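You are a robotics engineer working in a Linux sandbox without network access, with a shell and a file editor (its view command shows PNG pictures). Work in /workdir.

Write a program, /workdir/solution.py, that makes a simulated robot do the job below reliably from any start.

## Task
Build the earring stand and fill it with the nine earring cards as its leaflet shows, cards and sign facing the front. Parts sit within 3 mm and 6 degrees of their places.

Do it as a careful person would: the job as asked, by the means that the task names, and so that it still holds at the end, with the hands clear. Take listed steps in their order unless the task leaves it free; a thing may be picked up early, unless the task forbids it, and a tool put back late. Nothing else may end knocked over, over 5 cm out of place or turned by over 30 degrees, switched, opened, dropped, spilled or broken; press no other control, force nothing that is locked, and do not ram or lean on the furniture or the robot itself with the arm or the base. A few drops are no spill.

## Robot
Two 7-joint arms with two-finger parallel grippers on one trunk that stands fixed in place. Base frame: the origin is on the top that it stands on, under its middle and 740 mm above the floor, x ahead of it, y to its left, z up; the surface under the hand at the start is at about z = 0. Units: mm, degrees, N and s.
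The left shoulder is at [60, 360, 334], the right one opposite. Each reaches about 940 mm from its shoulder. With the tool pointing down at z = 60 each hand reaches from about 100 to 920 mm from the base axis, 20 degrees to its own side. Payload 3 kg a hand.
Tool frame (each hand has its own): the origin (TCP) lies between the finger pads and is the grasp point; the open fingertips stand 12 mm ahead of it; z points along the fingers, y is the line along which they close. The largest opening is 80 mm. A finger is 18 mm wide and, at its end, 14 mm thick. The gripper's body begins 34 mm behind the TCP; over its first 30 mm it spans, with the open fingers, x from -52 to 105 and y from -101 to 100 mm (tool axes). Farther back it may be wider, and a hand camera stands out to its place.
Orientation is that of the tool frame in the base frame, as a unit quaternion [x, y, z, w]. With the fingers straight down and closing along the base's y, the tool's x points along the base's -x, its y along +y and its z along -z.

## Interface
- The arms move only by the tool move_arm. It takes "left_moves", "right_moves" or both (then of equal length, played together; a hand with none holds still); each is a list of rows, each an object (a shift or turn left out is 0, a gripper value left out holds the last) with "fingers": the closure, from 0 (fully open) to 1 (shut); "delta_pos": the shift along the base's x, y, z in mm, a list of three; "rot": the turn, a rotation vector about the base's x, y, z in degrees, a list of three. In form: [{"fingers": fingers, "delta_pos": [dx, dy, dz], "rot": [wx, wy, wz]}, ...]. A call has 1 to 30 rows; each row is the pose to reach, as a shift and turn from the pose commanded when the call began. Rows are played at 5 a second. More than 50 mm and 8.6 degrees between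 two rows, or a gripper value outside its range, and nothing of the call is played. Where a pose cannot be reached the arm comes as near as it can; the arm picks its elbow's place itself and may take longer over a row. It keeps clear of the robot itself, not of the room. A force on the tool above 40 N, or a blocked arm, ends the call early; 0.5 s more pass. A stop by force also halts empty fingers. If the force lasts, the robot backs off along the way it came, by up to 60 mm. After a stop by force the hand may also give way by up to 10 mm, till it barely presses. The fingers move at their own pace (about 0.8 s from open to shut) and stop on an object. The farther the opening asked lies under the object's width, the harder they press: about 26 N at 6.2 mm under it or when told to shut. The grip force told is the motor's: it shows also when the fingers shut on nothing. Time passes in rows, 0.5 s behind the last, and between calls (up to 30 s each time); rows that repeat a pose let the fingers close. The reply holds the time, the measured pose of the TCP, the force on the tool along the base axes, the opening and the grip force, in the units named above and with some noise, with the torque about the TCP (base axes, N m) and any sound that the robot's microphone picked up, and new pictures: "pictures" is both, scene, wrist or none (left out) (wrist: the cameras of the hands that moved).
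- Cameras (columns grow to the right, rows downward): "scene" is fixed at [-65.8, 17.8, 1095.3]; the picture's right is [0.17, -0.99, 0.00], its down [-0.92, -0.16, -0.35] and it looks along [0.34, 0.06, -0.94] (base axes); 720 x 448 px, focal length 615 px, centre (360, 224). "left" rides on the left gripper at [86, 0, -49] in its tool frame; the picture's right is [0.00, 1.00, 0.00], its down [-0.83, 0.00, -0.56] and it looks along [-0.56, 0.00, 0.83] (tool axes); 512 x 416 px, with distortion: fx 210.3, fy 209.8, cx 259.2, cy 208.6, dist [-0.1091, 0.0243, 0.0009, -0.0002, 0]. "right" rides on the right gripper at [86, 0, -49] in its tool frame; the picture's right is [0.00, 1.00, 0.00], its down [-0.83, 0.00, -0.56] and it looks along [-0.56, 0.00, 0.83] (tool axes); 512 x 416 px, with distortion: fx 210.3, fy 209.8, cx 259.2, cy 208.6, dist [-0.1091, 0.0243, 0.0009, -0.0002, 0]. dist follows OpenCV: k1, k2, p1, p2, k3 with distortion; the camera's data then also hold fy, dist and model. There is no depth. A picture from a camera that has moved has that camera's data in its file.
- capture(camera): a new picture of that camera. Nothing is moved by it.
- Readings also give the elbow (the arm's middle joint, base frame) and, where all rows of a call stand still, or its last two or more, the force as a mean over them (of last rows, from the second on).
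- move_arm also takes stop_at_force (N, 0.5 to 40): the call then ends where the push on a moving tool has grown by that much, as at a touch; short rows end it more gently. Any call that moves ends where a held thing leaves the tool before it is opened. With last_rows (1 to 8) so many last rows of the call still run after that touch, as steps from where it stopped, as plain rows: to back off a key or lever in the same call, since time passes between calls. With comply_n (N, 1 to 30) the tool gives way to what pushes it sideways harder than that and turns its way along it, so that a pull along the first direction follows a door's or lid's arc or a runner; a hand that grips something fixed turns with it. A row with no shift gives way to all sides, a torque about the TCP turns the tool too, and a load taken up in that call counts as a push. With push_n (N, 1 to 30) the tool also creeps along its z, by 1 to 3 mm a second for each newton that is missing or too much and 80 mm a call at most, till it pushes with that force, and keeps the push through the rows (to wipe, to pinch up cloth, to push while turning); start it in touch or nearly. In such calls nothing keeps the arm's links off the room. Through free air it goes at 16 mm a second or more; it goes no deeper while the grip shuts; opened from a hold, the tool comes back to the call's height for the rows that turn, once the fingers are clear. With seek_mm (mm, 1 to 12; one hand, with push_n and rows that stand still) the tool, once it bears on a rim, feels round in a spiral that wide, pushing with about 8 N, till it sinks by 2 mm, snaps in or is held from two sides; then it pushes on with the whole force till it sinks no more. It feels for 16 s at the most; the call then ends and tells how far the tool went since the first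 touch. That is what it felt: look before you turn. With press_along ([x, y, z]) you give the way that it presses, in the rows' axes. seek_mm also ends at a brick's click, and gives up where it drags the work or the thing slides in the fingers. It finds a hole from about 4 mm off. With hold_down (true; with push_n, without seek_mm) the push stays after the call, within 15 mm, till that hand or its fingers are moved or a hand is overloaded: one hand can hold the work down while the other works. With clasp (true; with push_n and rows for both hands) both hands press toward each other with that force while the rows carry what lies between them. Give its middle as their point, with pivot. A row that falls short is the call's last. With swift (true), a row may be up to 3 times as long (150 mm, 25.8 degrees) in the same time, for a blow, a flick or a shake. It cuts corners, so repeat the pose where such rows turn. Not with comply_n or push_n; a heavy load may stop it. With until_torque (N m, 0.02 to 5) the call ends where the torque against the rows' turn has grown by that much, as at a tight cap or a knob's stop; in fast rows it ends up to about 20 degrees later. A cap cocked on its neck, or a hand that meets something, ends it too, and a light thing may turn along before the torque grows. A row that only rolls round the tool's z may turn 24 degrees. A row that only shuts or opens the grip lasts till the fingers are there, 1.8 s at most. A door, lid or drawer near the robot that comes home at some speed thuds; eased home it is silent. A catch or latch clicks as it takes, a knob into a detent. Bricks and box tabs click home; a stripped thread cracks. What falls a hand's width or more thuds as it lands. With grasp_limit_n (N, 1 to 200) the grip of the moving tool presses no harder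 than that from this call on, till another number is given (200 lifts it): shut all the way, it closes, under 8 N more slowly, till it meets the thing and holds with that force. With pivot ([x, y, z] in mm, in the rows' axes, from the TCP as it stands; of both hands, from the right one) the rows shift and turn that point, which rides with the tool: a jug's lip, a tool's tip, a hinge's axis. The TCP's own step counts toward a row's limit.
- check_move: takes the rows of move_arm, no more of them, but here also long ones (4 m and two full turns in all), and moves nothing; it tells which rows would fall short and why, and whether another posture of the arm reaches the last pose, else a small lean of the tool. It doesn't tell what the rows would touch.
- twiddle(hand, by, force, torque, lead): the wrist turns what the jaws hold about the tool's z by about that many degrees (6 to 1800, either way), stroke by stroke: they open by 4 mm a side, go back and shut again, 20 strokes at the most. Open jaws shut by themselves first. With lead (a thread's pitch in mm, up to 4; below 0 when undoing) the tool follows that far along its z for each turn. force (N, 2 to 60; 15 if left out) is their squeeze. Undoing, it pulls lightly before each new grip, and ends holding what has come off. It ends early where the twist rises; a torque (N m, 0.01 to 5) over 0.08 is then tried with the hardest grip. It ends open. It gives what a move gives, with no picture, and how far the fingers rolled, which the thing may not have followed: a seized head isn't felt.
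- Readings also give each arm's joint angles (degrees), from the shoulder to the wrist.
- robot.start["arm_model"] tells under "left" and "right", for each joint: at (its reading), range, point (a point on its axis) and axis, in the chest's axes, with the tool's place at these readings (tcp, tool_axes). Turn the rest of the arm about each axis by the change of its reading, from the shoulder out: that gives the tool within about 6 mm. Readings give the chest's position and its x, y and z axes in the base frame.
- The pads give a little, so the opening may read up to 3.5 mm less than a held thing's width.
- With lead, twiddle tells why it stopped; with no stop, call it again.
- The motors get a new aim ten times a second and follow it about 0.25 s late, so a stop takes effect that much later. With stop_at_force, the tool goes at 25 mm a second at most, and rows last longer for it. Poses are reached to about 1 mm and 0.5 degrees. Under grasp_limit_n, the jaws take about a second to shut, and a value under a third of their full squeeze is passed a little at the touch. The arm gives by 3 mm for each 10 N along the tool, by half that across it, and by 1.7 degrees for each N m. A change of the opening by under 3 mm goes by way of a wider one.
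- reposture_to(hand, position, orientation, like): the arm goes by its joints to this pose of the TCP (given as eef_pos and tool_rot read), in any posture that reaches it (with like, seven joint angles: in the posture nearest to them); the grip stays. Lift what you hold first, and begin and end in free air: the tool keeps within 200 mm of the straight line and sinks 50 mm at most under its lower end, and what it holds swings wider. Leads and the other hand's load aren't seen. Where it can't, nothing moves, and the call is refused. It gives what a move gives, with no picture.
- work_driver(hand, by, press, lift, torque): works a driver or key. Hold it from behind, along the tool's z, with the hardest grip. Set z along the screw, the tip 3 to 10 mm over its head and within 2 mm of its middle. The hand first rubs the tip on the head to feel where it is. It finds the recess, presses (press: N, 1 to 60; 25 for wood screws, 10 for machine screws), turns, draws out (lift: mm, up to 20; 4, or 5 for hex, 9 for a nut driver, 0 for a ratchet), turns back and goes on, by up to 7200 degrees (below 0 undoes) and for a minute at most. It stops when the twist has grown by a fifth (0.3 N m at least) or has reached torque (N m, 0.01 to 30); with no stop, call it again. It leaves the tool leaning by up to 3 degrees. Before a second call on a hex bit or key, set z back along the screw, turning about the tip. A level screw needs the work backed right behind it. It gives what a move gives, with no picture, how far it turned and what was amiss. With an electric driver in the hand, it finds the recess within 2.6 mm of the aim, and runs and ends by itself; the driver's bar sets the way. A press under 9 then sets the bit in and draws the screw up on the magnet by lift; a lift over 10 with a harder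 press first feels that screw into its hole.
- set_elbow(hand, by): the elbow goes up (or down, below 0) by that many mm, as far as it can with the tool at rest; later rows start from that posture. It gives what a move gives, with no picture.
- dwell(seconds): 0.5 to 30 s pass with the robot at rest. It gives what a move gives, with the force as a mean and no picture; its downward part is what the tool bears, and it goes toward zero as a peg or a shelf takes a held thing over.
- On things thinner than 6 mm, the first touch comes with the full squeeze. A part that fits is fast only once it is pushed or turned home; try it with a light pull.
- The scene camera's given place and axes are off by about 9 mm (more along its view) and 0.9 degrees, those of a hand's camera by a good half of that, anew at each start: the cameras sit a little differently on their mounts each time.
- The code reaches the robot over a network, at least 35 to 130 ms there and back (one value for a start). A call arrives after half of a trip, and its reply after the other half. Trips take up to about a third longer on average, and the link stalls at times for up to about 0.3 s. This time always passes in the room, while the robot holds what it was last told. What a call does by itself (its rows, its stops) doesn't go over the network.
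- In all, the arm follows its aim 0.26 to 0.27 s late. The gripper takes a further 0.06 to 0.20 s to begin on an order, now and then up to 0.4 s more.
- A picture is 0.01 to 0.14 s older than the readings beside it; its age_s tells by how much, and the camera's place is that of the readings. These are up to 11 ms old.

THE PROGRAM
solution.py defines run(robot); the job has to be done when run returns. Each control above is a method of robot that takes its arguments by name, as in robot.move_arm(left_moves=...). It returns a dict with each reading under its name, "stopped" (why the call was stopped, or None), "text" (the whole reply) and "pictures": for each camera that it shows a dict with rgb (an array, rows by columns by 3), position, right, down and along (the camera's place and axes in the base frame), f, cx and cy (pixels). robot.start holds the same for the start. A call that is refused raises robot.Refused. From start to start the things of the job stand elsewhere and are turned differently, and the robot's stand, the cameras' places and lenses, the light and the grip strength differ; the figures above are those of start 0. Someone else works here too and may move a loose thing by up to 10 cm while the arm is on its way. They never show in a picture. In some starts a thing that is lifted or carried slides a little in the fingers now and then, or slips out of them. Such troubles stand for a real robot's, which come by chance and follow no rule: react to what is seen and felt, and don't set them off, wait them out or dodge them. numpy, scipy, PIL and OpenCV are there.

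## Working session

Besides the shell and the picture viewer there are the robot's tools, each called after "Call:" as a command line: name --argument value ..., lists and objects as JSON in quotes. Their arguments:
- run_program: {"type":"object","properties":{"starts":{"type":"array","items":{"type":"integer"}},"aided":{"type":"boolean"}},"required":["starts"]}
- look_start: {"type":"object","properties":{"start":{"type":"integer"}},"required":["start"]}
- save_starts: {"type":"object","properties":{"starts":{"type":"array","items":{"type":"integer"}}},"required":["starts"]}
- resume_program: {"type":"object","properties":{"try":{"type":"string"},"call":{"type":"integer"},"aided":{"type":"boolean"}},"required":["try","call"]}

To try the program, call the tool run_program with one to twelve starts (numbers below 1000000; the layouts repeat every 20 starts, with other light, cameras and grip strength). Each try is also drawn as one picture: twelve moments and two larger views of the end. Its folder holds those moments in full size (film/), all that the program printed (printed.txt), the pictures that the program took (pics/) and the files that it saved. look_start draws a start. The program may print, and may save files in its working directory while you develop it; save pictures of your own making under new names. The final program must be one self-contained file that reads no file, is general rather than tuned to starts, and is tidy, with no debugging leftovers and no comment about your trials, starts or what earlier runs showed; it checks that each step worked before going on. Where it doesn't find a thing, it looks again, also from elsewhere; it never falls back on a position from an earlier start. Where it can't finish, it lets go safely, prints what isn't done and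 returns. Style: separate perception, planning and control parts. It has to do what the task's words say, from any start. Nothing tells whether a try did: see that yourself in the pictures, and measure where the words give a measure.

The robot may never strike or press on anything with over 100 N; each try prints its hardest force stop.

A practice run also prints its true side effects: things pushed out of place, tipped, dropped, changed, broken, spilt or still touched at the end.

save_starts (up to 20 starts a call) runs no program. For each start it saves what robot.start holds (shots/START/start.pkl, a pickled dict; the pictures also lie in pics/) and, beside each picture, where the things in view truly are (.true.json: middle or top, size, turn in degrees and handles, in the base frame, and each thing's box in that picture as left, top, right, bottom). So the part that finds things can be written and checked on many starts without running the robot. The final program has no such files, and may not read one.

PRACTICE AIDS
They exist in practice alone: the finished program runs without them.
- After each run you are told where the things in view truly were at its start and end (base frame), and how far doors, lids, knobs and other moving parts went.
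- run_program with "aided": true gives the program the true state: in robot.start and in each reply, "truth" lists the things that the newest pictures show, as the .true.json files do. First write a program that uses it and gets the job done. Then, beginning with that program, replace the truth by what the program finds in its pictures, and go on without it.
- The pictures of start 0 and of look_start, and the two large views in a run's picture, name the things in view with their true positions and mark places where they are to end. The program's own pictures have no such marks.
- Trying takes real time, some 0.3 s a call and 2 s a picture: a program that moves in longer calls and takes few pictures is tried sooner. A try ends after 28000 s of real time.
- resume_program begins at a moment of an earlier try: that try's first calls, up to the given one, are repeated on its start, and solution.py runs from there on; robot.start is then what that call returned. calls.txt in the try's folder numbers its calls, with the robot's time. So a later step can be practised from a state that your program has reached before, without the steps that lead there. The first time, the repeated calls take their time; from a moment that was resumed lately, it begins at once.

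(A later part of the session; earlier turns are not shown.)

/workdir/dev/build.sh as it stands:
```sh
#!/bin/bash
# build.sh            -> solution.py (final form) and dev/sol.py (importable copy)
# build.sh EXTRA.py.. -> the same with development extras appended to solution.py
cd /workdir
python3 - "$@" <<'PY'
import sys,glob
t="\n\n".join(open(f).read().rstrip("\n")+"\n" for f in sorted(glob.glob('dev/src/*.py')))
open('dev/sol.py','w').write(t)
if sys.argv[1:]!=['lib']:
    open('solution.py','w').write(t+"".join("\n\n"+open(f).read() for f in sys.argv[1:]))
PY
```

Call:
resume_program --try "040_start84" --call 1326 --aided true

```text
start 84: the program ran to its end; ended at 2312 s after 144 calls; force stops 0; side effects: none; picture: runs/041_start84/film.png
truly, at the start (base frame, mm): stepped cheek middle [361.0, -244.0, 66.0], turned -96.0 degrees; sign post middle [460.0, -254.0, 112.0], turned -96.0 degrees; stepped cheek middle [356.0, -288.0, 66.0], turned -96.0 degrees; sign post middle [456.0, -298.0, 112.0], turned -96.0 degrees; slotted rail middle [363.0, -353.0, 10.0], turned 4.0 degrees; slotted rail middle [355.0, -396.0, 10.0], turned 0.0 degrees; slotted rail middle [269.0, -477.0, 10.0], turned 9.0 degrees; earring sign middle [418.0, 157.0, 18.0], turned -83.0 degrees; pink drop earring card middle [181.0, 209.0, 38.0], turned -113.0 degrees; daisy earring card middle [204.0, 264.0, 38.0], turned -113.0 degrees; pink drop earring card middle [222.0, 192.0, 38.0], turned -113.0 degrees; daisy earring card middle [245.0, 246.0, 38.0], turned -113.0 degrees; daisy earring card middle [287.0, 228.0, 38.0], turned -113.0 degrees; yellow hoop earring card middle [199.0, 138.0, 38.0], turned -113.0 degrees; pink drop earring card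 middle [264.0, 174.0, 38.0], turned -113.0 degrees; yellow hoop earring card middle [241.0, 120.0, 38.0], turned -113.0 degrees
truly, at the end (base frame, mm): stepped cheek middle [322.0, -167.0, 66.0], turned -90.0 degrees; sign post middle [400.0, -10.0, 112.0], turned -90.0 degrees; stepped cheek middle [322.0, 27.0, 66.0], turned -90.0 degrees; sign post middle [400.0, -130.0, 112.0], turned -60.0 degrees; slotted rail middle [321.0, -70.0, 89.0], turned 90.0 degrees; slotted rail middle [274.0, -69.0, 55.0], turned 90.0 degrees; slotted rail middle [368.0, -69.0, 123.0], turned 90.0 degrees; earring sign middle [400.0, -70.0, 216.0], turned -90.0 degrees; pink drop earring card middle [364.0, -70.0, 155.0], turned -90.0 degrees; daisy earring card middle [317.0, -10.0, 121.0], turned -90.0 degrees; pink drop earring card middle [270.0, -128.0, 87.0], turned -90.0 degrees; daisy earring card middle [317.0, -128.0, 121.0], turned -90.0 degrees; yellow hoop earring card middle [364.0, -11.0, 155.0], turned -90.0 degrees; daisy earring card middle [270.0, -69.0, 87.0], turned -90.0 degrees; yellow hoop earring card middle [317.0, -70.0, 121.0], turned -90.0 degrees; pink drop earring card middle [270.0, -11.0, 87.0], turned -90.0 degrees
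The stand is built and filled.
```

```bash
cd /workdir; grep -E "^==|NOTE|TROUBLE|FETCH|HANDOVER|DELIVER|STOP|TEXT|NOROUTE|wiped|grip" runs/041_start84/dbg.txt | cut -c1-190; cat dev/ev.py
```

```text
== sign call 1 t 2072 snap 0
NOTE drag sign [454. 7. 11.] left [0. -0.26 -0.97] by [10. 39.] cost 0.8 call 1 t 2072 snap 1
 wiped to [472.8 96.2 37.2] F [-0.37 -1.01 3.01]
NOTE find_fallen sign [464.36 45.49 11. ] call 9 t 2109 snap 2
NOTE found sign [464.5 41.4 11.2] x [-0.01 0. 1. ] z [-0.99 0.15 -0.01] call 45 t 2156 snap 3
NOTE truly [464.0, 42.0, 11.0] -99.0 90 off 1
NOTE not seated [81.95 108.38 -186.62 -7.05 -90.39 -6.75]
 FETCH sign [482.25 38.64 11.39] left grasp [16. 40. 18.] [-1. 0. 0.] w36 r-14 cost 2.0 [52. 28. -17. 144. -12. -4. -49.] call 45 t 2156 snap 4
 grip 36.8 F [1.5, 0.8, 0.0] [0.03, 0.0, 0.01]
 HANDOVER from left grasp [0. -20. 27.] [0. 0.28 -0.96] w22 r0 at [306.56 18.94 303.78] cost 0.5 1.5 call 57 t 2182 snap 5
 grip 22.4 F [0.5, -3.7, 0.3] [-0.12, 0.0, 0.08]
NOTE examine right call 89 t 2224 snap 6
 DELIVER right 3 cost 0.4 [44. -18. -9. 152. 17. 38. -67.] call 106 t 2247 snap 7
== inspect call 127 t 2280 snap 8
import sys,glob,re,collections
n=sys.argv[1]; D=[f'runs/{n}_start{s}' for s in sys.argv[2:]] or sorted(glob.glob(f'runs/{n}_start*'),key=lambda d:int(d.split('start')[1]))
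for d in D:
    L=open(d+'/dbg.txt').read().splitlines(); c=lambda k:sum(k in l for l in L)
    print('===',d.split('start')[1],'refused',c('REFUSED'),'noroute',c('NOROUTE'),'noview',c('NOVIEW'),'relower',c('LOWER False'),'feel',c('FEEL'),*[l[4:] for l in L if l.startswith('END')])
    ev=collections.OrderedDict(); p='survey'
    for l in L:
        if l.startswith('=='): p=re.sub(r'card on the | call.*','',l[3:])
        elif re.match('STOPPED|TEXT|TROUBLE|SLIP |CRASH|NOTE',l) and 'head pan' not in l and not (n=='024' and 'unlike' in l):
            l=re.sub(r'\|? ?hardest press.*|hand out of reach.*?: the arm would|; the commanded.*|; short by.*| to the place of the .*(?= snap)|stopped in row \d+ ','',l)
            if len(l.split())>3 or l.startswith(('CRASH','NOTE')): ev.setdefault((p,re.sub(r'[\d.]+','',l)),[]).append(l)
    for (p,_),v in [e for e in ev.items() if "unlike" not in e[0][1] and "not seated" not in e[0][1]][:30]: print(f'  [{p}]',v[0][:130],f'x{len(v)}' if len(v)>1 else '')
```

```bash
cd /workdir; dev/build.sh dev/x_debug.py dev/x_job.py; cp -r dev/src dev/src_042; df -h /workdir | tail -1
```

```text
/dev/vda        252G  5.0G   77G   7% /
```

Call:
run_program --starts '[88,89,90,91,92,93,94,95,96,97,98,99]'

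```text
start 88: the program ran to its end; ended at 1654 s after 972 calls; force stops 0; side effects: none; picture: runs/042_start88/film.png
truly, at the start (base frame, mm): stepped cheek middle [281.0, -202.0, 66.0], turned -90.0 degrees; sign post middle [381.0, -203.0, 112.0], turned -90.0 degrees; stepped cheek middle [281.0, -246.0, 66.0], turned -90.0 degrees; sign post middle [381.0, -247.0, 112.0], turned -90.0 degrees; slotted rail middle [351.0, -297.0, 10.0], turned -3.0 degrees; slotted rail middle [236.0, -352.0, 10.0], turned 3.0 degrees; slotted rail middle [392.0, -427.0, 10.0], turned -18.0 degrees; earring sign middle [442.0, 261.0, 18.0], turned -87.0 degrees; pink drop earring card middle [275.0, 216.0, 38.0], turned -81.0 degrees; daisy earring card middle [266.0, 274.0, 38.0], turned -81.0 degrees; pink drop earring card middle [320.0, 223.0, 38.0], turned -81.0 degrees; daisy earring card middle [310.0, 281.0, 38.0], turned -81.0 degrees; yellow hoop earring card middle [285.0, 157.0, 38.0], turned -81.0 degrees; daisy earring card middle [354.0, 289.0, 38.0], turned -81.0 degrees; yellow hoop earring card middle [329.0, 165.0, 38.0], turned -81.0 degrees; pink drop earring card middle [364.0, 230.0, 38.0], turned -81.0 degrees
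truly, at the end (base frame, mm): stepped cheek middle [322.0, -117.0, 66.0], turned -90.0 degrees; sign post middle [400.0, -80.0, 112.0], turned -90.0 degrees; stepped cheek middle [322.0, 77.0, 66.0], turned -90.0 degrees; sign post middle [400.0, 40.0, 112.0], turned -90.0 degrees; slotted rail middle [369.0, -20.0, 123.0], turned 90.0 degrees; slotted rail middle [274.0, -19.0, 55.0], turned -90.0 degrees; slotted rail middle [321.0, -20.0, 89.0], turned 90.0 degrees; earring sign middle [401.0, -20.0, 216.0], turned -90.0 degrees; pink drop earring card middle [270.0, 40.0, 87.0], turned -90.0 degrees; daisy earring card middle [317.0, 39.0, 121.0], turned -90.0 degrees; pink drop earring card middle [270.0, -79.0, 87.0], turned -90.0 degrees; daisy earring card middle [317.0, -80.0, 121.0], turned -90.0 degrees; yellow hoop earring card middle [364.0, 39.0, 155.0], turned -90.0 degrees; daisy earring card middle [270.0, -19.0, 87.0], turned -90.0 degrees; yellow hoop earring card middle [317.0, -20.0, 121.0], turned -90.0 degrees; pink drop earring card middle [364.0, -20.0, 155.0], turned -90.0 degrees
The stand is built and filled.

start 89: the program ran to its end; ended at 1713 s after 1029 calls; force stops 0; side effects: none; picture: runs/042_start89/film.png
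truly, at the start (base frame, mm): stepped cheek middle [301.0, -247.0, 66.0], turned -91.0 degrees; sign post middle [401.0, -248.0, 112.0], turned -91.0 degrees; stepped cheek middle [300.0, -291.0, 66.0], turned -91.0 degrees; sign post middle [400.0, -292.0, 112.0], turned -91.0 degrees; slotted rail middle [295.0, -345.0, 10.0], turned -6.0 degrees; slotted rail middle [355.0, -396.0, 10.0], turned 0.0 degrees; slotted rail middle [326.0, -478.0, 10.0], turned -23.0 degrees; earring sign middle [433.0, 207.0, 18.0], turned 115.0 degrees; pink drop earring card middle [196.0, 205.0, 38.0], turned -97.0 degrees; daisy earring card middle [203.0, 263.0, 38.0], turned -97.0 degrees; pink drop earring card middle [240.0, 199.0, 38.0], turned -97.0 degrees; daisy earring card middle [247.0, 258.0, 38.0], turned -97.0 degrees; yellow hoop earring card middle [189.0, 146.0, 38.0], turned -97.0 degrees; daisy earring card middle [292.0, 253.0, 38.0], turned -97.0 degrees; yellow hoop earring card middle [234.0, 141.0, 38.0], turned -97.0 degrees; pink drop earring card middle [285.0, 194.0, 38.0], turned -97.0 degrees
truly, at the end (base frame, mm): stepped cheek middle [322.0, 27.0, 66.0], turned -90.0 degrees; sign post middle [400.0, -10.0, 112.0], turned -90.0 degrees; stepped cheek middle [322.0, -167.0, 66.0], turned -90.0 degrees; sign post middle [400.0, -130.0, 112.0], turned -90.0 degrees; slotted rail middle [322.0, -70.0, 89.0], turned 90.0 degrees; slotted rail middle [369.0, -70.0, 123.0], turned 90.0 degrees; slotted rail middle [276.0, -70.0, 55.0], turned 90.0 degrees; earring sign middle [400.0, -69.0, 216.0], turned -90.0 degrees; pink drop earring card middle [364.0, -70.0, 155.0], turned -90.0 degrees; daisy earring card middle [318.0, -129.0, 121.0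], turned -90.0 degrees; pink drop earring card middle [271.0, -128.0, 87.0], turned -90.0 degrees; daisy earring card middle [318.0, -11.0, 121.0], turned -90.0 degrees; yellow hoop earring card middle [318.0, -71.0, 121.0], turned -90.0 degrees; daisy earring card middle [271.0, -70.0, 87.0], turned -90.0 degrees; yellow hoop earring card middle [364.0, -129.0, 155.0], turned -90.0 degrees; pink drop earring card middle [271.0, -11.0, 87.0], turned -90.0 degrees
bottom rail: the rail slipped out of the fingers
The stand is built and filled.

start 90: the program ran to its end; ended at 1415 s after 861 calls; force stops 0; side effects: none; picture: runs/042_start90/film.png
truly, at the start (base frame, mm): stepped cheek middle [422.0, -197.0, 66.0], turned -92.0 degrees; sign post middle [522.0, -201.0, 112.0], turned -92.0 degrees; stepped cheek middle [420.0, -241.0, 66.0], turned -92.0 degrees; sign post middle [520.0, -245.0, 112.0], turned -92.0 degrees; slotted rail middle [414.0, -305.0, 10.0], turned -2.0 degrees; slotted rail middle [356.0, -351.0, 10.0], turned 3.0 degrees; slotted rail middle [319.0, -436.0, 10.0], turned -6.0 degrees; earring sign middle [474.0, 196.0, 18.0], turned -98.0 degrees; pink drop earring card middle [285.0, 240.0, 38.0], turned -75.0 degrees; daisy earring card middle [269.0, 297.0, 38.0], turned -75.0 degrees; pink drop earring card middle [329.0, 252.0, 38.0], turned -75.0 degrees; daisy earring card middle [313.0, 309.0, 38.0], turned -75.0 degrees; yellow hoop earring card middle [301.0, 183.0, 38.0], turned -75.0 degrees; daisy earring card middle [356.0, 321.0, 38.0], turned -75.0 degrees; yellow hoop earring card middle [344.0, 195.0, 38.0], turned -75.0 degrees; pink drop earring card middle [372.0, 264.0, 38.0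], turned -75.0 degrees
truly, at the end (base frame, mm): stepped cheek middle [322.0, 77.0, 66.0], turned -90.0 degrees; sign post middle [400.0, -80.0, 112.0], turned -90.0 degrees; stepped cheek middle [322.0, -117.0, 66.0], turned -90.0 degrees; sign post middle [400.0, 40.0, 112.0], turned -60.0 degrees; slotted rail middle [274.0, -20.0, 55.0], turned 90.0 degrees; slotted rail middle [321.0, -20.0, 89.0], turned 90.0 degrees; slotted rail middle [368.0, -20.0, 123.0], turned 90.0 degrees; earring sign middle [401.0, -19.0, 216.0], turned -90.0 degrees; pink drop earring card middle [270.0, -79.0, 87.0], turned -90.0 degrees; daisy earring card middle [317.0, 38.0, 121.0], turned -90.0 degrees; pink drop earring card middle [270.0, 39.0, 87.0], turned -90.0 degrees; daisy earring card middle [270.0, -21.0, 87.0], turned -90.0 degrees; yellow hoop earring card middle [317.0, -20.0, 121.0], turned -90.0 degrees; daisy earring card middle [317.0, -79.0, 121.0], turned -90.0 degrees; yellow hoop earring card middle [364.0, 38.0, 155.0], turned -90.0 degrees; pink drop earring card middle [364.0, -20.0, 155.0], turned -90.0 degrees
The stand is built and filled.

start 91: the program ran to its end; ended at 1591 s after 971 calls; force stops 0; side effects: none; picture: runs/042_start91/film.png
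truly, at the start (base frame, mm): sign post middle [287.0, -109.0, 112.0], turned -81.0 degrees; sign post middle [294.0, -153.0, 112.0], turned -81.0 degrees; slotted rail middle [540.0, 16.0, 10.0], turned 65.0 degrees; slotted rail middle [494.0, -152.0, 10.0], turned 175.0 degrees; slotted rail middle [443.0, -222.0, 10.0], turned 1.0 degrees; earring sign middle [410.0, 325.0, 18.0], turned -90.0 degrees; pink drop earring card middle [248.0, 371.0, 38.0], turned -105.0 degrees; daisy earring card middle [264.0, 428.0, 38.0], turned -105.0 degrees; pink drop earring card middle [292.0, 359.0, 38.0], turned -105.0 degrees; daisy earring card middle [307.0, 416.0, 38.0], turned -105.0 degrees; yellow hoop earring card middle [233.0, 314.0, 38.0], turned -105.0 degrees; daisy earring card middle [351.0, 404.0, 38.0], turned -105.0 degrees; yellow hoop earring card middle [276.0, 303.0, 38.0], turned -105.0 degrees; pink drop earring card middle [335.0, 348.0, 38.0], turned -105.0 degrees; yellow hoop earring card middle [319.0, 291.0, 38.0], turned -105.0 degrees; earring stand leaflet middle [555.0, 368.0, 133.0], turned -95.0 degrees
truly, at the end (base frame, mm): stepped cheek middle [272.0, -17.0, 66.0], turned -90.0 degrees; sign post middle [350.0, 140.0, 112.0], turned -60.0 degrees; stepped cheek middle [272.0, 177.0, 66.0], turned -90.0 degrees; sign post middle [350.0, 20.0, 112.0], turned -60.0 degrees; slotted rail middle [225.0, 80.0, 55.0], turned 90.0 degrees; slotted rail middle [271.0, 79.0, 89.0], turned 90.0 degrees; slotted rail middle [318.0, 79.0, 123.0], turned -90.0 degrees; earring sign middle [350.0, 80.0, 216.0], turned -90.0 degrees; pink drop earring card middle [314.0, 79.0, 155.0], turned -90.0 degrees; daisy earring card middle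 [267.0, 138.0, 121.0], turned -90.0 degrees; pink drop earring card middle [220.0, 140.0, 87.0], turned -90.0 degrees; daisy earring card middle [220.0, 81.0, 87.0], turned -90.0 degrees; yellow hoop earring card middle [267.0, 80.0, 121.0], turned -90.0 degrees; daisy earring card middle [267.0, 20.0, 121.0], turned -90.0 degrees; yellow hoop earring card middle [314.0, 20.0, 155.0], turned -90.0 degrees; pink drop earring card middle [220.0, 22.0, 87.0], turned -90.0 degrees
The stand is built and filled.

start 92: the program ran to its end; ended at 2454 s after 1518 calls; force stops 0; side effects: none; picture: runs/042_start92/film.png
truly, at the start (base frame, mm): stepped cheek middle [218.0, 262.0, 66.0], turned -86.0 degrees; sign post middle [317.0, 268.0, 112.0], turned -86.0 degrees; stepped cheek middle [220.0, 218.0, 66.0], turned -86.0 degrees; sign post middle [320.0, 224.0, 112.0], turned -86.0 degrees; slotted rail middle [349.0, 148.0, 10.0], turned -9.0 degrees; slotted rail middle [304.0, -17.0, 10.0], turned -3.0 degrees; slotted rail middle [309.0, 68.0, 10.0], turned 7.0 degrees; earring sign middle [463.0, 634.0, 18.0], turned -92.0 degrees; pink drop earring card middle [205.0, 677.0, 38.0], turned -91.0 degrees; daisy earring card middle [206.0, 736.0, 38.0], turned -91.0 degrees; pink drop earring card middle [250.0, 677.0, 38.0], turned -91.0 degrees; daisy earring card middle [251.0, 736.0, 38.0], turned -91.0 degrees; yellow hoop earring card middle [205.0, 618.0, 38.0], turned -91.0 degrees; daisy earring card middle [296.0, 735.0, 38.0], turned -91.0 degrees; yellow hoop earring card middle [250.0, 618.0, 38.0], turned -91.0 degrees; pink drop earring card middle [295.0, 676.0, 38.0], turned -91.0 degrees
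truly, at the end (base frame, mm): stepped cheek middle [319.0, 333.0, 66.0], turned -90.0 degrees; sign post middle [397.0, 369.0, 112.0], turned -90.0 degrees; stepped cheek middle [321.0, 527.0, 66.0], turned -90.0 degrees; sign post middle [399.0, 489.0, 112.0], turned -31.0 degrees; slotted rail middle [320.0, 430.0, 89.0], turned -91.0 degrees; slotted rail middle [367.0, 429.0, 123.0], turned 90.0 degrees; slotted rail middle [273.0, 430.0, 55.0], turned 90.0 degrees; earring sign middle [398.0, 430.0, 216.0], turned -90.0 degrees; pink drop earring card middle [269.0, 489.0, 87.0], turned -90.0 degrees; daisy earring card middle [316.0, 489.0, 121.0], turned -91.0 degrees; pink drop earring card middle [269.0, 371.0, 87.0], turned -90.0 degrees; daisy earring card middle [315.0, 371.0, 121.0], turned -91.0 degrees; yellow hoop earring card middle [362.0, 371.0, 155.0], turned -90.0 degrees; daisy earring card middle [269.0, 431.0, 87.0], turned -90.0 degrees; yellow hoop earring card middle [316.0, 430.0, 121.0], turned -91.0 degrees; pink drop earring card middle [362.0, 430.0, 155.0], turned -90.0 degrees
The stand is built and filled.

start 93: the program ran to its end; ended at 1681 s after 1070 calls; force stops 0; side effects: none; picture: runs/042_start93/film.png
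truly, at the start (base frame, mm): stepped cheek middle [233.0, -231.0, 66.0], turned -96.0 degrees; sign post middle [332.0, -241.0, 112.0], turned -96.0 degrees; stepped cheek middle [228.0, -275.0, 66.0], turned -96.0 degrees; sign post middle [328.0, -285.0, 112.0], turned -96.0 degrees; slotted rail middle [492.0, -191.0, 10.0], turned 100.0 degrees; slotted rail middle [363.0, -352.0, 10.0], turned -11.0 degrees; slotted rail middle [360.0, -484.0, 10.0], turned 15.0 degrees; earring sign middle [460.0, 204.0, 18.0], turned -90.0 degrees; pink drop earring card middle [217.0, 163.0, 38.0], turned -70.0 degrees; daisy earring card middle [197.0, 218.0, 38.0], turned -70.0 degrees; pink drop earring card middle [260.0, 178.0, 38.0], turned -70.0 degrees; daisy earring card middle [239.0, 234.0, 38.0], turned -70.0 degrees; yellow hoop earring card middle [238.0, 107.0, 38.0], turned -70.0 degrees; daisy earring card middle [282.0, 249.0, 38.0], turned -70.0 degrees; yellow hoop earring card middle [280.0, 123.0, 38.0], turned -70.0 degrees; pink drop earring card middle [302.0, 194.0, 38.0], turned -70.0 degrees
truly, at the end (base frame, mm): stepped cheek middle [322.0, -167.0, 66.0], turned -90.0 degrees; sign post middle [400.0, -10.0, 112.0], turned -94.0 degrees; stepped cheek middle [322.0, 27.0, 66.0], turned -90.0 degrees; sign post middle [400.0, -130.0, 112.0], turned -60.0 degrees; slotted rail middle [274.0, -69.0, 55.0], turned 90.0 degrees; slotted rail middle [368.0, -70.0, 123.0], turned 90.0 degrees; slotted rail middle [321.0, -70.0, 89.0], turned 90.0 degrees; earring sign middle [400.0, -70.0, 216.0], turned -90.0 degrees; pink drop earring card middle [270.0, -10.0, 87.0], turned -90.0 degrees; daisy earring card middle [317.0, -11.0, 121.0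], turned -90.0 degrees; pink drop earring card middle [270.0, -128.0, 87.0], turned -90.0 degrees; daisy earring card middle [317.0, -129.0, 121.0], turned -90.0 degrees; yellow hoop earring card middle [364.0, -128.0, 155.0], turned -90.0 degrees; daisy earring card middle [270.0, -69.0, 87.0], turned -90.0 degrees; yellow hoop earring card middle [317.0, -69.0, 121.0], turned -90.0 degrees; pink drop earring card middle [364.0, -70.0, 155.0], turned -90.0 degrees
top rail: the rail slipped out of the fingers
The stand is built and filled.

start 94: the program ran to its end; ended at 2000 s after 1201 calls; force stops 0; side effects: none; picture: runs/042_start94/film.png
truly, at the start (base frame, mm): stepped cheek middle [203.0, 172.0, 66.0], turned -96.0 degrees; sign post middle [303.0, 162.0, 112.0], turned -96.0 degrees; stepped cheek middle [198.0, 129.0, 66.0], turned -96.0 degrees; sign post middle [298.0, 118.0, 112.0], turned -96.0 degrees; slotted rail middle [354.0, 71.0, 10.0], turned 0.0 degrees; slotted rail middle [336.0, -8.0, 10.0], turned -9.0 degrees; slotted rail middle [243.0, -116.0, 10.0], turned 1.0 degrees; earring sign middle [402.0, 629.0, 18.0], turned -96.0 degrees; pink drop earring card middle [230.0, 559.0, 38.0], turned -81.0 degrees; daisy earring card middle [221.0, 617.0, 38.0], turned -81.0 degrees; pink drop earring card middle [274.0, 566.0, 38.0], turned -81.0 degrees; daisy earring card middle [265.0, 624.0, 38.0], turned -81.0 degrees; yellow hoop earring card middle [239.0, 500.0, 38.0], turned -81.0 degrees; daisy earring card middle [310.0, 631.0, 38.0], turned -81.0 degrees; yellow hoop earring card middle [283.0, 507.0, 38.0], turned -81.0 degrees; pink drop earring card middle [319.0, 572.0, 38.0], turned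 -81.0 degrees
truly, at the end (base frame, mm): stepped cheek middle [322.0, 233.0, 66.0], turned -90.0 degrees; sign post middle [400.0, 270.0, 112.0], turned -90.0 degrees; stepped cheek middle [321.0, 427.0, 66.0], turned -90.0 degrees; sign post middle [400.0, 390.0, 112.0], turned -60.0 degrees; slotted rail middle [321.0, 330.0, 89.0], turned 90.0 degrees; slotted rail middle [274.0, 330.0, 55.0], turned 90.0 degrees; slotted rail middle [368.0, 330.0, 123.0], turned -90.0 degrees; earring sign middle [399.0, 331.0, 216.0], turned -90.0 degrees; pink drop earring card middle [270.0, 388.0, 87.0], turned -90.0 degrees; daisy earring card middle [316.0, 388.0, 121.0], turned -90.0 degrees; pink drop earring card middle [364.0, 330.0, 155.0], turned -90.0 degrees; daisy earring card middle [270.0, 330.0, 87.0], turned -90.0 degrees; yellow hoop earring card middle [364.0, 389.0, 155.0], turned -90.0 degrees; daisy earring card middle [317.0, 270.0, 121.0], turned -90.0 degrees; yellow hoop earring card middle [317.0, 330.0, 121.0], turned -90.0 degrees; pink drop earring card middle [270.0, 270.0, 87.0], turned -90.0 degrees
right card on the bottom rail: the drop card slipped out of the fingers
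The stand is built and filled.

start 95: the program ran to its end; ended at 1735 s after 1063 calls; force stops 0; side effects: none; picture: runs/042_start95/film.png
truly, at the start (base frame, mm): sign post middle [310.0, 115.0, 112.0], turned -102.0 degrees; stepped cheek middle [203.0, 94.0, 66.0], turned -102.0 degrees; sign post middle [301.0, 72.0, 112.0], turned -102.0 degrees; slotted rail middle [351.0, 7.0, 10.0], turned 2.0 degrees; slotted rail middle [546.0, 127.0, 10.0], turned 101.0 degrees; slotted rail middle [384.0, -98.0, 10.0], turned 172.0 degrees; earring sign middle [425.0, 542.0, 18.0], turned 59.0 degrees; pink drop earring card middle [228.0, 598.0, 38.0], turned -82.0 degrees; daisy earring card middle [219.0, 657.0, 38.0], turned -82.0 degrees; pink drop earring card middle [272.0, 605.0, 38.0], turned -82.0 degrees; daisy earring card middle [264.0, 663.0, 38.0], turned -82.0 degrees; yellow hoop earring card middle [236.0, 540.0, 38.0], turned -82.0 degrees; daisy earring card middle [308.0, 670.0, 38.0], turned -82.0 degrees; yellow hoop earring card middle [281.0, 547.0, 38.0], turned -82.0 degrees; pink drop earring card middle [317.0, 611.0, 38.0], turned -82.0 degrees; yellow hoop earring card middle [325.0, 553.0, 38.0], turned -82.0 degrees
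truly, at the end (base frame, mm): stepped cheek middle [322.0, 233.0, 66.0], turned -90.0 degrees; sign post middle [400.0, 390.0, 112.0], turned -60.0 degrees; stepped cheek middle [322.0, 427.0, 66.0], turned -90.0 degrees; sign post middle [400.0, 270.0, 112.0], turned -60.0 degrees; slotted rail middle [368.0, 330.0, 123.0], turned -90.0 degrees; slotted rail middle [321.0, 330.0, 89.0], turned -90.0 degrees; slotted rail middle [274.0, 330.0, 55.0], turned -90.0 degrees; earring sign middle [400.0, 329.0, 216.0], turned -90.0 degrees; pink drop earring card middle [270.0, 388.0, 87.0], turned -90.0 degrees; daisy earring card middle [317.0, 389.0, 121.0], turned -90.0 degrees; pink drop earring card middle [270.0, 271.0, 87.0], turned -90.0 degrees; daisy earring card middle [270.0, 330.0, 87.0], turned -90.0 degrees; yellow hoop earring card middle [317.0, 330.0, 121.0], turned -90.0 degrees; daisy earring card middle [317.0, 270.0, 121.0], turned -90.0 degrees; yellow hoop earring card middle [369.0, 389.0, 155.0], turned -90.0 degrees; pink drop earring card middle [364.0, 330.0, 155.0], turned -90.0 degrees
The stand is built and filled.

start 96: the program ran to its end; ended at 1604 s after 934 calls; force stops 0; side effects: none; picture: runs/042_start96/film.png
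truly, at the start (base frame, mm): stepped cheek middle [319.0, -128.0, 66.0], turned -96.0 degrees; sign post middle [418.0, -138.0, 112.0], turned -96.0 degrees; stepped cheek middle [314.0, -172.0, 66.0], turned -96.0 degrees; sign post middle [414.0, -182.0, 112.0], turned -96.0 degrees; slotted rail middle [316.0, -253.0, 10.0], turned -177.0 degrees; slotted rail middle [409.0, -300.0, 10.0], turned -3.0 degrees; slotted rail middle [381.0, -367.0, 10.0], turned -13.0 degrees; earring sign middle [428.0, 306.0, 18.0], turned 104.0 degrees; pink drop earring card middle [250.0, 325.0, 38.0], turned -99.0 degrees; daisy earring card middle [259.0, 383.0, 38.0], turned -99.0 degrees; pink drop earring card middle [294.0, 318.0, 38.0], turned -99.0 degrees; daisy earring card middle [304.0, 376.0, 38.0], turned -99.0 degrees; yellow hoop earring card middle [240.0, 267.0, 38.0], turned -99.0 degrees; daisy earring card middle [348.0, 369.0, 38.0], turned -99.0 degrees; yellow hoop earring card middle [285.0, 260.0, 38.0], turned -99.0 degrees; pink drop earring card middle [339.0, 311.0, 38.0], turned -99.0 degrees
truly, at the end (base frame, mm): stepped cheek middle [322.0, -67.0, 66.0], turned -90.0 degrees; sign post middle [400.0, 90.0, 112.0], turned -90.0 degrees; stepped cheek middle [322.0, 127.0, 66.0], turned -90.0 degrees; sign post middle [400.0, -30.0, 112.0], turned -90.0 degrees; slotted rail middle [368.0, 30.0, 123.0], turned -90.0 degrees; slotted rail middle [321.0, 30.0, 89.0], turned 90.0 degrees; slotted rail middle [274.0, 30.0, 55.0], turned 90.0 degrees; earring sign middle [400.0, 30.0, 216.0], turned -90.0 degrees; pink drop earring card middle [364.0, 30.0, 155.0], turned -90.0 degrees; daisy earring card middle [317.0, 89.0, 121.0],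 turned -90.0 degrees; pink drop earring card middle [270.0, 89.0, 87.0], turned -90.0 degrees; daisy earring card middle [317.0, -29.0, 121.0], turned -90.0 degrees; yellow hoop earring card middle [364.0, 90.0, 155.0], turned -90.0 degrees; daisy earring card middle [270.0, 30.0, 87.0], turned -90.0 degrees; yellow hoop earring card middle [364.0, -28.0, 155.0], turned -90.0 degrees; pink drop earring card middle [270.0, -28.0, 87.0], turned -90.0 degrees
The stand is built and filled.

start 97: the program ran to its end; ended at 2968 s after 1762 calls; force stops 1, the hardest at 40 N; side effects: none; picture: runs/042_start97/film.png
truly, at the start (base frame, mm): stepped cheek middle [348.0, -144.0, 66.0], turned -79.0 degrees; sign post middle [446.0, -124.0, 112.0], turned -79.0 degrees; stepped cheek middle [357.0, -187.0, 66.0], turned -79.0 degrees; sign post middle [455.0, -167.0, 112.0], turned -79.0 degrees; slotted rail middle [355.0, -247.0, 10.0], turned 0.0 degrees; slotted rail middle [355.0, -296.0, 10.0], turned 0.0 degrees; slotted rail middle [359.0, -385.0, 10.0], turned -163.0 degrees; earring sign middle [441.0, 305.0, 18.0], turned -90.0 degrees; pink drop earring card middle [237.0, 328.0, 38.0], turned -112.0 degrees; daisy earring card middle [260.0, 383.0, 38.0], turned -112.0 degrees; pink drop earring card middle [279.0, 311.0, 38.0], turned -112.0 degrees; daisy earring card middle [301.0, 366.0, 38.0], turned -112.0 degrees; yellow hoop earring card middle [215.0, 273.0, 38.0], turned -112.0 degrees; daisy earring card middle [343.0, 348.0, 38.0], turned -112.0 degrees; yellow hoop earring card middle [257.0, 256.0, 38.0], turned -112.0 degrees; pink drop earring card middle [321.0, 294.0, 38.0], turned -112.0 degrees
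truly, at the end (base frame, mm): stepped cheek middle [322.0, -67.0, 66.0], turned -90.0 degrees; sign post middle [454.0, -136.0, 112.0], turned -94.0 degrees; stepped cheek middle [322.0, 127.0, 66.0], turned -90.0 degrees; sign post middle [460.0, -180.0, 112.0], turned -94.0 degrees; slotted rail middle [322.0, 30.0, 89.0], turned 90.0 degrees; slotted rail middle [275.0, 30.0, 55.0], turned -90.0 degrees; slotted rail middle [368.0, 30.0, 123.0], turned -90.0 degrees; earring sign middle [441.0, 305.0, 18.0], turned -90.0 degrees; pink drop earring card middle [237.0, 328.0, 38.0], turned -112.0 degrees; daisy earring card middle [317.0, 90.0, 121.0], turned -90.0 degrees; pink drop earring card middle [370.0, 30.0, 155.0], turned -90.0 degrees; daisy earring card middle [301.0, 365.0, 38.0], turned -112.0 degrees; yellow hoop earring card middle [370.0, 89.0, 155.0], turned -90.0 degrees; daisy earring card middle [343.0, 349.0, 38.0], turned -112.0 degrees; yellow hoop earring card middle [370.0, -28.0, 155.0], turned -90.0 degrees; pink drop earring card middle [321.0, 294.0, 38.0], turned -112.0 degrees
middle card on the middle rail: the hoop card slipped out of the fingers
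middle card on the middle rail: the right arm was stopped on its way
middle card on the middle rail: the hoop card is not to be found
middle card on the middle rail: the hoop card is not to be found
middle card on the middle rail: the hoop card is not to be found
middle card on the middle rail: the hoop card is not to be found
middle card on the middle rail: the hoop card is not to be found
middle card on the middle rail: the hoop card is not to be found
middle card on the middle rail: the hoop card is not to be found
middle card on the middle rail: the hoop card is not to be found
middle card on the middle rail: the hoop card is not to be found
middle card on the middle rail: the hoop card is not to be found
middle card on the middle rail: the hoop card is not to be found
middle card on the middle rail: the hoop card is not to be found
middle card on the middle rail: the hoop card is not to be found
middle card on the middle rail: the hoop card is not to be found
middle card on the middle rail: the hoop card is not to be found
middle card on the middle rail: the hoop card is not to be found
middle card on the middle rail: the hoop card is not to be found
middle card on the middle rail: the hoop card is not to be found
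middle card on the middle rail: the hoop card is not to be found
middle card on the middle rail: the hoop card is not to be found
middle card on the middle rail: the hoop card is not to be found
middle card on the middle rail: the hoop card is not to be found
middle card on the middle rail: the hoop card is not to be found
middle card on the middle rail: the hoop card is not to be found
middle card on the middle rail: the hoop card is not to be found
middle card on the middle rail: the hoop card is not to be found
Stopping: the middle card on the middle rail could not be set in
Not done: middle card on the middle rail, right card on the middle rail, left card on the bottom rail, middle card on the bottom rail, right card on the bottom rail, left post, right post, sign

start 98: the program ran to its end; ended at 1584 s after 1014 calls; force stops 0; side effects: none; picture: runs/042_start98/film.png
truly, at the start (base frame, mm): stepped cheek middle [234.0, -182.0, 66.0], turned -87.0 degrees; sign post middle [334.0, -177.0, 112.0], turned -87.0 degrees; stepped cheek middle [236.0, -225.0, 66.0], turned -87.0 degrees; sign post middle [336.0, -221.0, 112.0], turned -87.0 degrees; slotted rail middle [394.0, -286.0, 10.0], turned -6.0 degrees; slotted rail middle [364.0, -343.0, 10.0], turned 4.0 degrees; slotted rail middle [348.0, -434.0, 10.0], turned -6.0 degrees; earring sign middle [445.0, 191.0, 18.0], turned -95.0 degrees; pink drop earring card middle [197.0, 245.0, 38.0], turned -75.0 degrees; daisy earring card middle [181.0, 302.0, 38.0], turned -75.0 degrees; pink drop earring card middle [240.0, 257.0, 38.0], turned -75.0 degrees; daisy earring card middle [225.0, 314.0, 38.0], turned -75.0 degrees; yellow hoop earring card middle [212.0,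 188.0, 38.0], turned -75.0 degrees; daisy earring card middle [268.0, 325.0, 38.0], turned -75.0 degrees; yellow hoop earring card middle [256.0, 200.0, 38.0], turned -75.0 degrees; pink drop earring card middle [284.0, 268.0, 38.0], turned -75.0 degrees
truly, at the end (base frame, mm): stepped cheek middle [322.0, -117.0, 66.0], turned -90.0 degrees; sign post middle [400.0, -80.0, 112.0], turned -91.0 degrees; stepped cheek middle [322.0, 77.0, 66.0], turned -90.0 degrees; sign post middle [400.0, 40.0, 112.0], turned -60.0 degrees; slotted rail middle [368.0, -19.0, 123.0], turned 90.0 degrees; slotted rail middle [275.0, -20.0, 55.0], turned 90.0 degrees; slotted rail middle [321.0, -20.0, 89.0], turned 90.0 degrees; earring sign middle [401.0, -20.0, 216.0], turned -90.0 degrees; pink drop earring card middle [364.0, -19.0, 155.0], turned -90.0 degrees; daisy earring card middle [270.0, -20.0, 87.0], turned -90.0 degrees; pink drop earring card middle [270.0, 39.0, 87.0], turned -90.0 degrees; daisy earring card middle [317.0, -79.0, 121.0], turned -90.0 degrees; yellow hoop earring card middle [364.0, 40.0, 155.0], turned -90.0 degrees; daisy earring card middle [317.0, 39.0, 121.0], turned -90.0 degrees; yellow hoop earring card middle [317.0, -20.0, 121.0], turned -90.0 degrees; pink drop earring card middle [270.0, -79.0, 87.0], turned -90.0 degrees
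The stand is built and filled.

start 99: the program ran to its end; ended at 1410 s after 860 calls; force stops 0; side effects: none; picture: runs/042_start99/film.png
truly, at the start (base frame, mm): stepped cheek middle [365.0, -232.0, 66.0], turned -98.0 degrees; sign post middle [464.0, -246.0, 112.0], turned -98.0 degrees; stepped cheek middle [359.0, -275.0, 66.0], turned -98.0 degrees; sign post middle [458.0, -290.0, 112.0], turned -98.0 degrees; slotted rail middle [358.0, -348.0, 10.0], turned 5.0 degrees; slotted rail middle [192.0, -474.0, 10.0], turned -177.0 degrees; slotted rail middle [535.0, -400.0, 10.0], turned 1.0 degrees; earring sign middle [382.0, 246.0, 18.0], turned -96.0 degrees; pink drop earring card middle [182.0, 211.0, 38.0], turned -121.0 degrees; daisy earring card middle [212.0, 261.0, 38.0], turned -121.0 degrees; pink drop earring card middle [221.0, 188.0, 38.0], turned -121.0 degrees; daisy earring card middle [251.0, 238.0, 38.0], turned -121.0 degrees; yellow hoop earring card middle [152.0, 160.0, 38.0], turned -121.0 degrees; daisy earring card middle [290.0, 215.0, 38.0], turned -121.0 degrees; yellow hoop earring card middle [190.0, 137.0, 38.0], turned -121.0 degrees; pink drop earring card middle [259.0, 164.0, 38.0], turned -121.0 degrees
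truly, at the end (base frame, mm): stepped cheek middle [322.0, 27.0, 66.0], turned -90.0 degrees; sign post middle [464.0, -246.0, 112.0], turned -98.0 degrees; stepped cheek middle [322.0, -167.0, 66.0], turned -90.0 degrees; sign post middle [458.0, -290.0, 112.0], turned -98.0 degrees; slotted rail middle [369.0, -70.0, 123.0], turned -90.0 degrees; slotted rail middle [275.0, -70.0, 55.0], turned -90.0 degrees; slotted rail middle [323.0, -70.0, 89.0], turned -90.0 degrees; earring sign middle [382.0, 246.0, 18.0], turned -96.0 degrees; pink drop earring card middle [364.0, -70.0, 155.0], turned -90.0 degrees; daisy earring card middle [318.0, -11.0, 121.0], turned -90.0 degrees; pink drop earring card middle [221.0, 188.0, 38.0], turned -121.0 degrees; daisy earring card middle [318.0, -130.0, 121.0], turned -90.0 degrees; yellow hoop earring card middle [454.0, 28.0, 13.0], turned -129.0 degrees; daisy earring card middle [289.0, 215.0, 38.0], turned -121.0 degrees; yellow hoop earring card middle [364.0, -11.0, 155.0], turned -90.0 degrees; pink drop earring card middle [259.0, 165.0, 38.0], turned -121.0 degrees
top rail: the rail slipped out of the fingers
right card on the top rail: the hoop card slipped out of the fingers
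Stopping: the middle card on the middle rail could not be set in
Not done: middle card on the middle rail, left card on the bottom rail, middle card on the bottom rail, right card on the bottom rail, left post, right post, sign
```

```bash
cd /workdir; python3 dev/ev.py 042 89 93 94 95 97 99 | cut -c1-170
```

```text
=== 89 refused 0 noroute 0 noview 1 relower 1 feel 3 cpu 158 s, 127 views, 1029 calls, t 1713
  [survey] NOTE flipped sign [16, 17] [-0.03 -0.82 -0.6 0.19] open 
  [bottom rail] STOPPED 181 move_arm (right hand): the held thing left the tool 
  [bottom rail] TROUBLE in fetch the rail slipped out of the fingers snap 9 
  [bottom rail] NOTE find_fallen rail [325.53 -477.23 9.51] call 181 t 318 snap 10 
  [bottom rail] NOTE found rail [328.5 -473.8 9.6] x [0.4 0.92 -0. ] z [-0. 0. 1.] call 223 t 379 snap 11 
  [bottom rail] NOTE examine right call 238 t 408 snap 13 
=== 93 refused 0 noroute 0 noview 1 relower 0 feel 0 cpu 159 s, 137 views, 1070 calls, t 1681
  [top rail] TROUBLE in fetch the rail slipped out of the fingers snap 16 
  [top rail] NOTE find_fallen rail [363.91 -352.11 9.52] call 242 t 387 snap 17 
  [top rail] STOPPED 243 reposture_to stopped (right hand): the held thing left the tool 
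  [top rail] NOTE flipped rail [38, 39, 40, 41] [0.33 -0.13 -0.46 0.38] open 
  [top rail] NOTE found rail [366.5 -330.5 9.1] x [0.01 0.05 -1. ] z [0.21 0.98 0.05] call 285 t 450 snap 18 
  [top rail] NOTE examine left call 331 t 520 snap 21 
  [left post] NOTE examine right call 838 t 1325 snap 57 
  [left bottom rail] NOTE find_fallen drop card [269.85 -9.22 89.25] call 1018 t 1601 snap 68 
  [left bottom rail] NOTE found drop card [270.6 -9.5 88. ] x [0.99 -0.01 0.1 ] z [-0.1 0. 0.99] call 1067 t 1675 snap 69 
=== 94 refused 0 noroute 9 noview 4 relower 0 feel 0 cpu 270 s, 138 views, 1201 calls, t 2000
  [right bottom rail] STOPPED 925 move_arm (left hand): the held thing left the tool 
  [right bottom rail] TROUBLE in fetch the drop card slipped out of the fingers snap 61 
  [right bottom rail] NOTE find_fallen drop card [323.83 574.89 33. ] call 925 t 1540 snap 62 
  [right bottom rail] NOTE found drop card [322.5 573.6 37.7] x [0.99 0.15 0. ] z [-0. -0. 1.] call 951 t 1579 snap 63 
  [right bottom rail] NOTE examine right call 992 t 1647 snap 66 
=== 95 refused 0 noroute 4 noview 4 relower 0 feel 0 cpu 205 s, 125 views, 1063 calls, t 1735
  [survey] NOTE flipped sign [16] [-0.04 -0.34 -0.31 0. ] open 
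=== 97 refused 0 noroute 0 noview 1 relower 0 feel 0 cpu 357 s, 283 views, 1762 calls, t 2968
  [middle middle rail] TROUBLE in deliver the hoop card slipped out of the fingers snap 34 
  [middle middle rail] NOTE find_fallen hoop card [324.49 30.04 33.01] call 488 t 836 snap 35 x27
  [middle middle rail] STOPPED 489 reposture_to stopped (right hand): the force on the tool passed its limit at 40 N (the readings are from after the sto 
  [middle middle rail] TROUBLE in find_fallen the right arm was stopped on its way snap 36 
  [middle middle rail] NOTE look_over call 490 t 839 snap 37 
  [middle middle rail] TEXT 492 move_arm heard: thud 
  [middle middle rail] TROUBLE in find_fallen the hoop card is not to be found snap 39 x26
  [middle middle rail] TROUBLE in fill the middle card on the middle rail could not be set in snap 90 
=== 99 refused 0 noroute 0 noview 0 relower 0 feel 0 cpu 163 s, 115 views, 860 calls, t 1410
  [top rail] STOPPED 280 move_arm (right hand): the held thing left the tool 
  [top rail] TROUBLE in fetch the rail slipped out of the fingers snap 15 
  [top rail] NOTE find_fallen rail [357.6 -347.97 9.54] call 280 t 448 snap 16 
  [top rail] NOTE found rail [358. -347.3 9.9] x [0.1 -1. 0. ] z [-0. 0. 1.] call 323 t 506 snap 17 
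  [top rail] NOTE examine left call 332 t 524 snap 19 
  [right top rail] TROUBLE in deliver the hoop card slipped out of the fingers snap 28 
  [right top rail] NOTE find_fallen hoop card [426.27 -10.2 36.58] call 448 t 705 snap 29 
  [right top rail] TEXT 450 move_arm heard: thud 
  [right top rail] NOTE found hoop card [440.5 27.6 17.3] x [0.39 0.02 0.92] z [-0.71 0.64 0.29] call 485 t 756 snap 30 
  [middle middle rail] NOTE drag hoop card [440. 28. 17.] left [0. -0.5 -0.87] by [-18. 68.] cost 1.5 call 673 t 1059 snap 44 x2
  [middle middle rail] NOTE find_fallen hoop card [422.37 95.24 0.75] call 682 t 1094 snap 45 x4
  [middle middle rail] NOTE flipped hoop card [87, 88, 89, 90] [-1.42 -1.35 0. 0. ] open x3
  [middle middle rail] NOTE found hoop card [453.4 27.3 14.6] x [0.33 0.39 0.86] z [0.76 -0.64 -0. ] call 721 t 1151 snap 46 
  [middle middle rail] NOTE drag hoop card [453. 27. 15.] right [0. -0.5 -0.87] by [-35. 61.] cost 1.8 call 721 t 1151 snap 47 x2
  [middle middle rail] NOTE found hoop card [453.7 29.8 14.8] x [0.33 0.39 0.86] z [-0.76 0.65 0.01] call 761 t 1227 snap 49 
  [middle middle rail] NOTE found hoop card [454.2 29.3 14.7] x [0.33 0.4 0.86] z [-0.77 0.64 0. ] call 816 t 1327 snap 52 
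  [middle middle rail] NOTE found hoop card [454.1 29.3 14.3] x [0.32 0.4 0.86] z [0.77 -0.63 0. ] call 858 t 1404 snap 55 
  [middle middle rail] TROUBLE in fill the middle card on the middle rail could not be set in snap 56 
```

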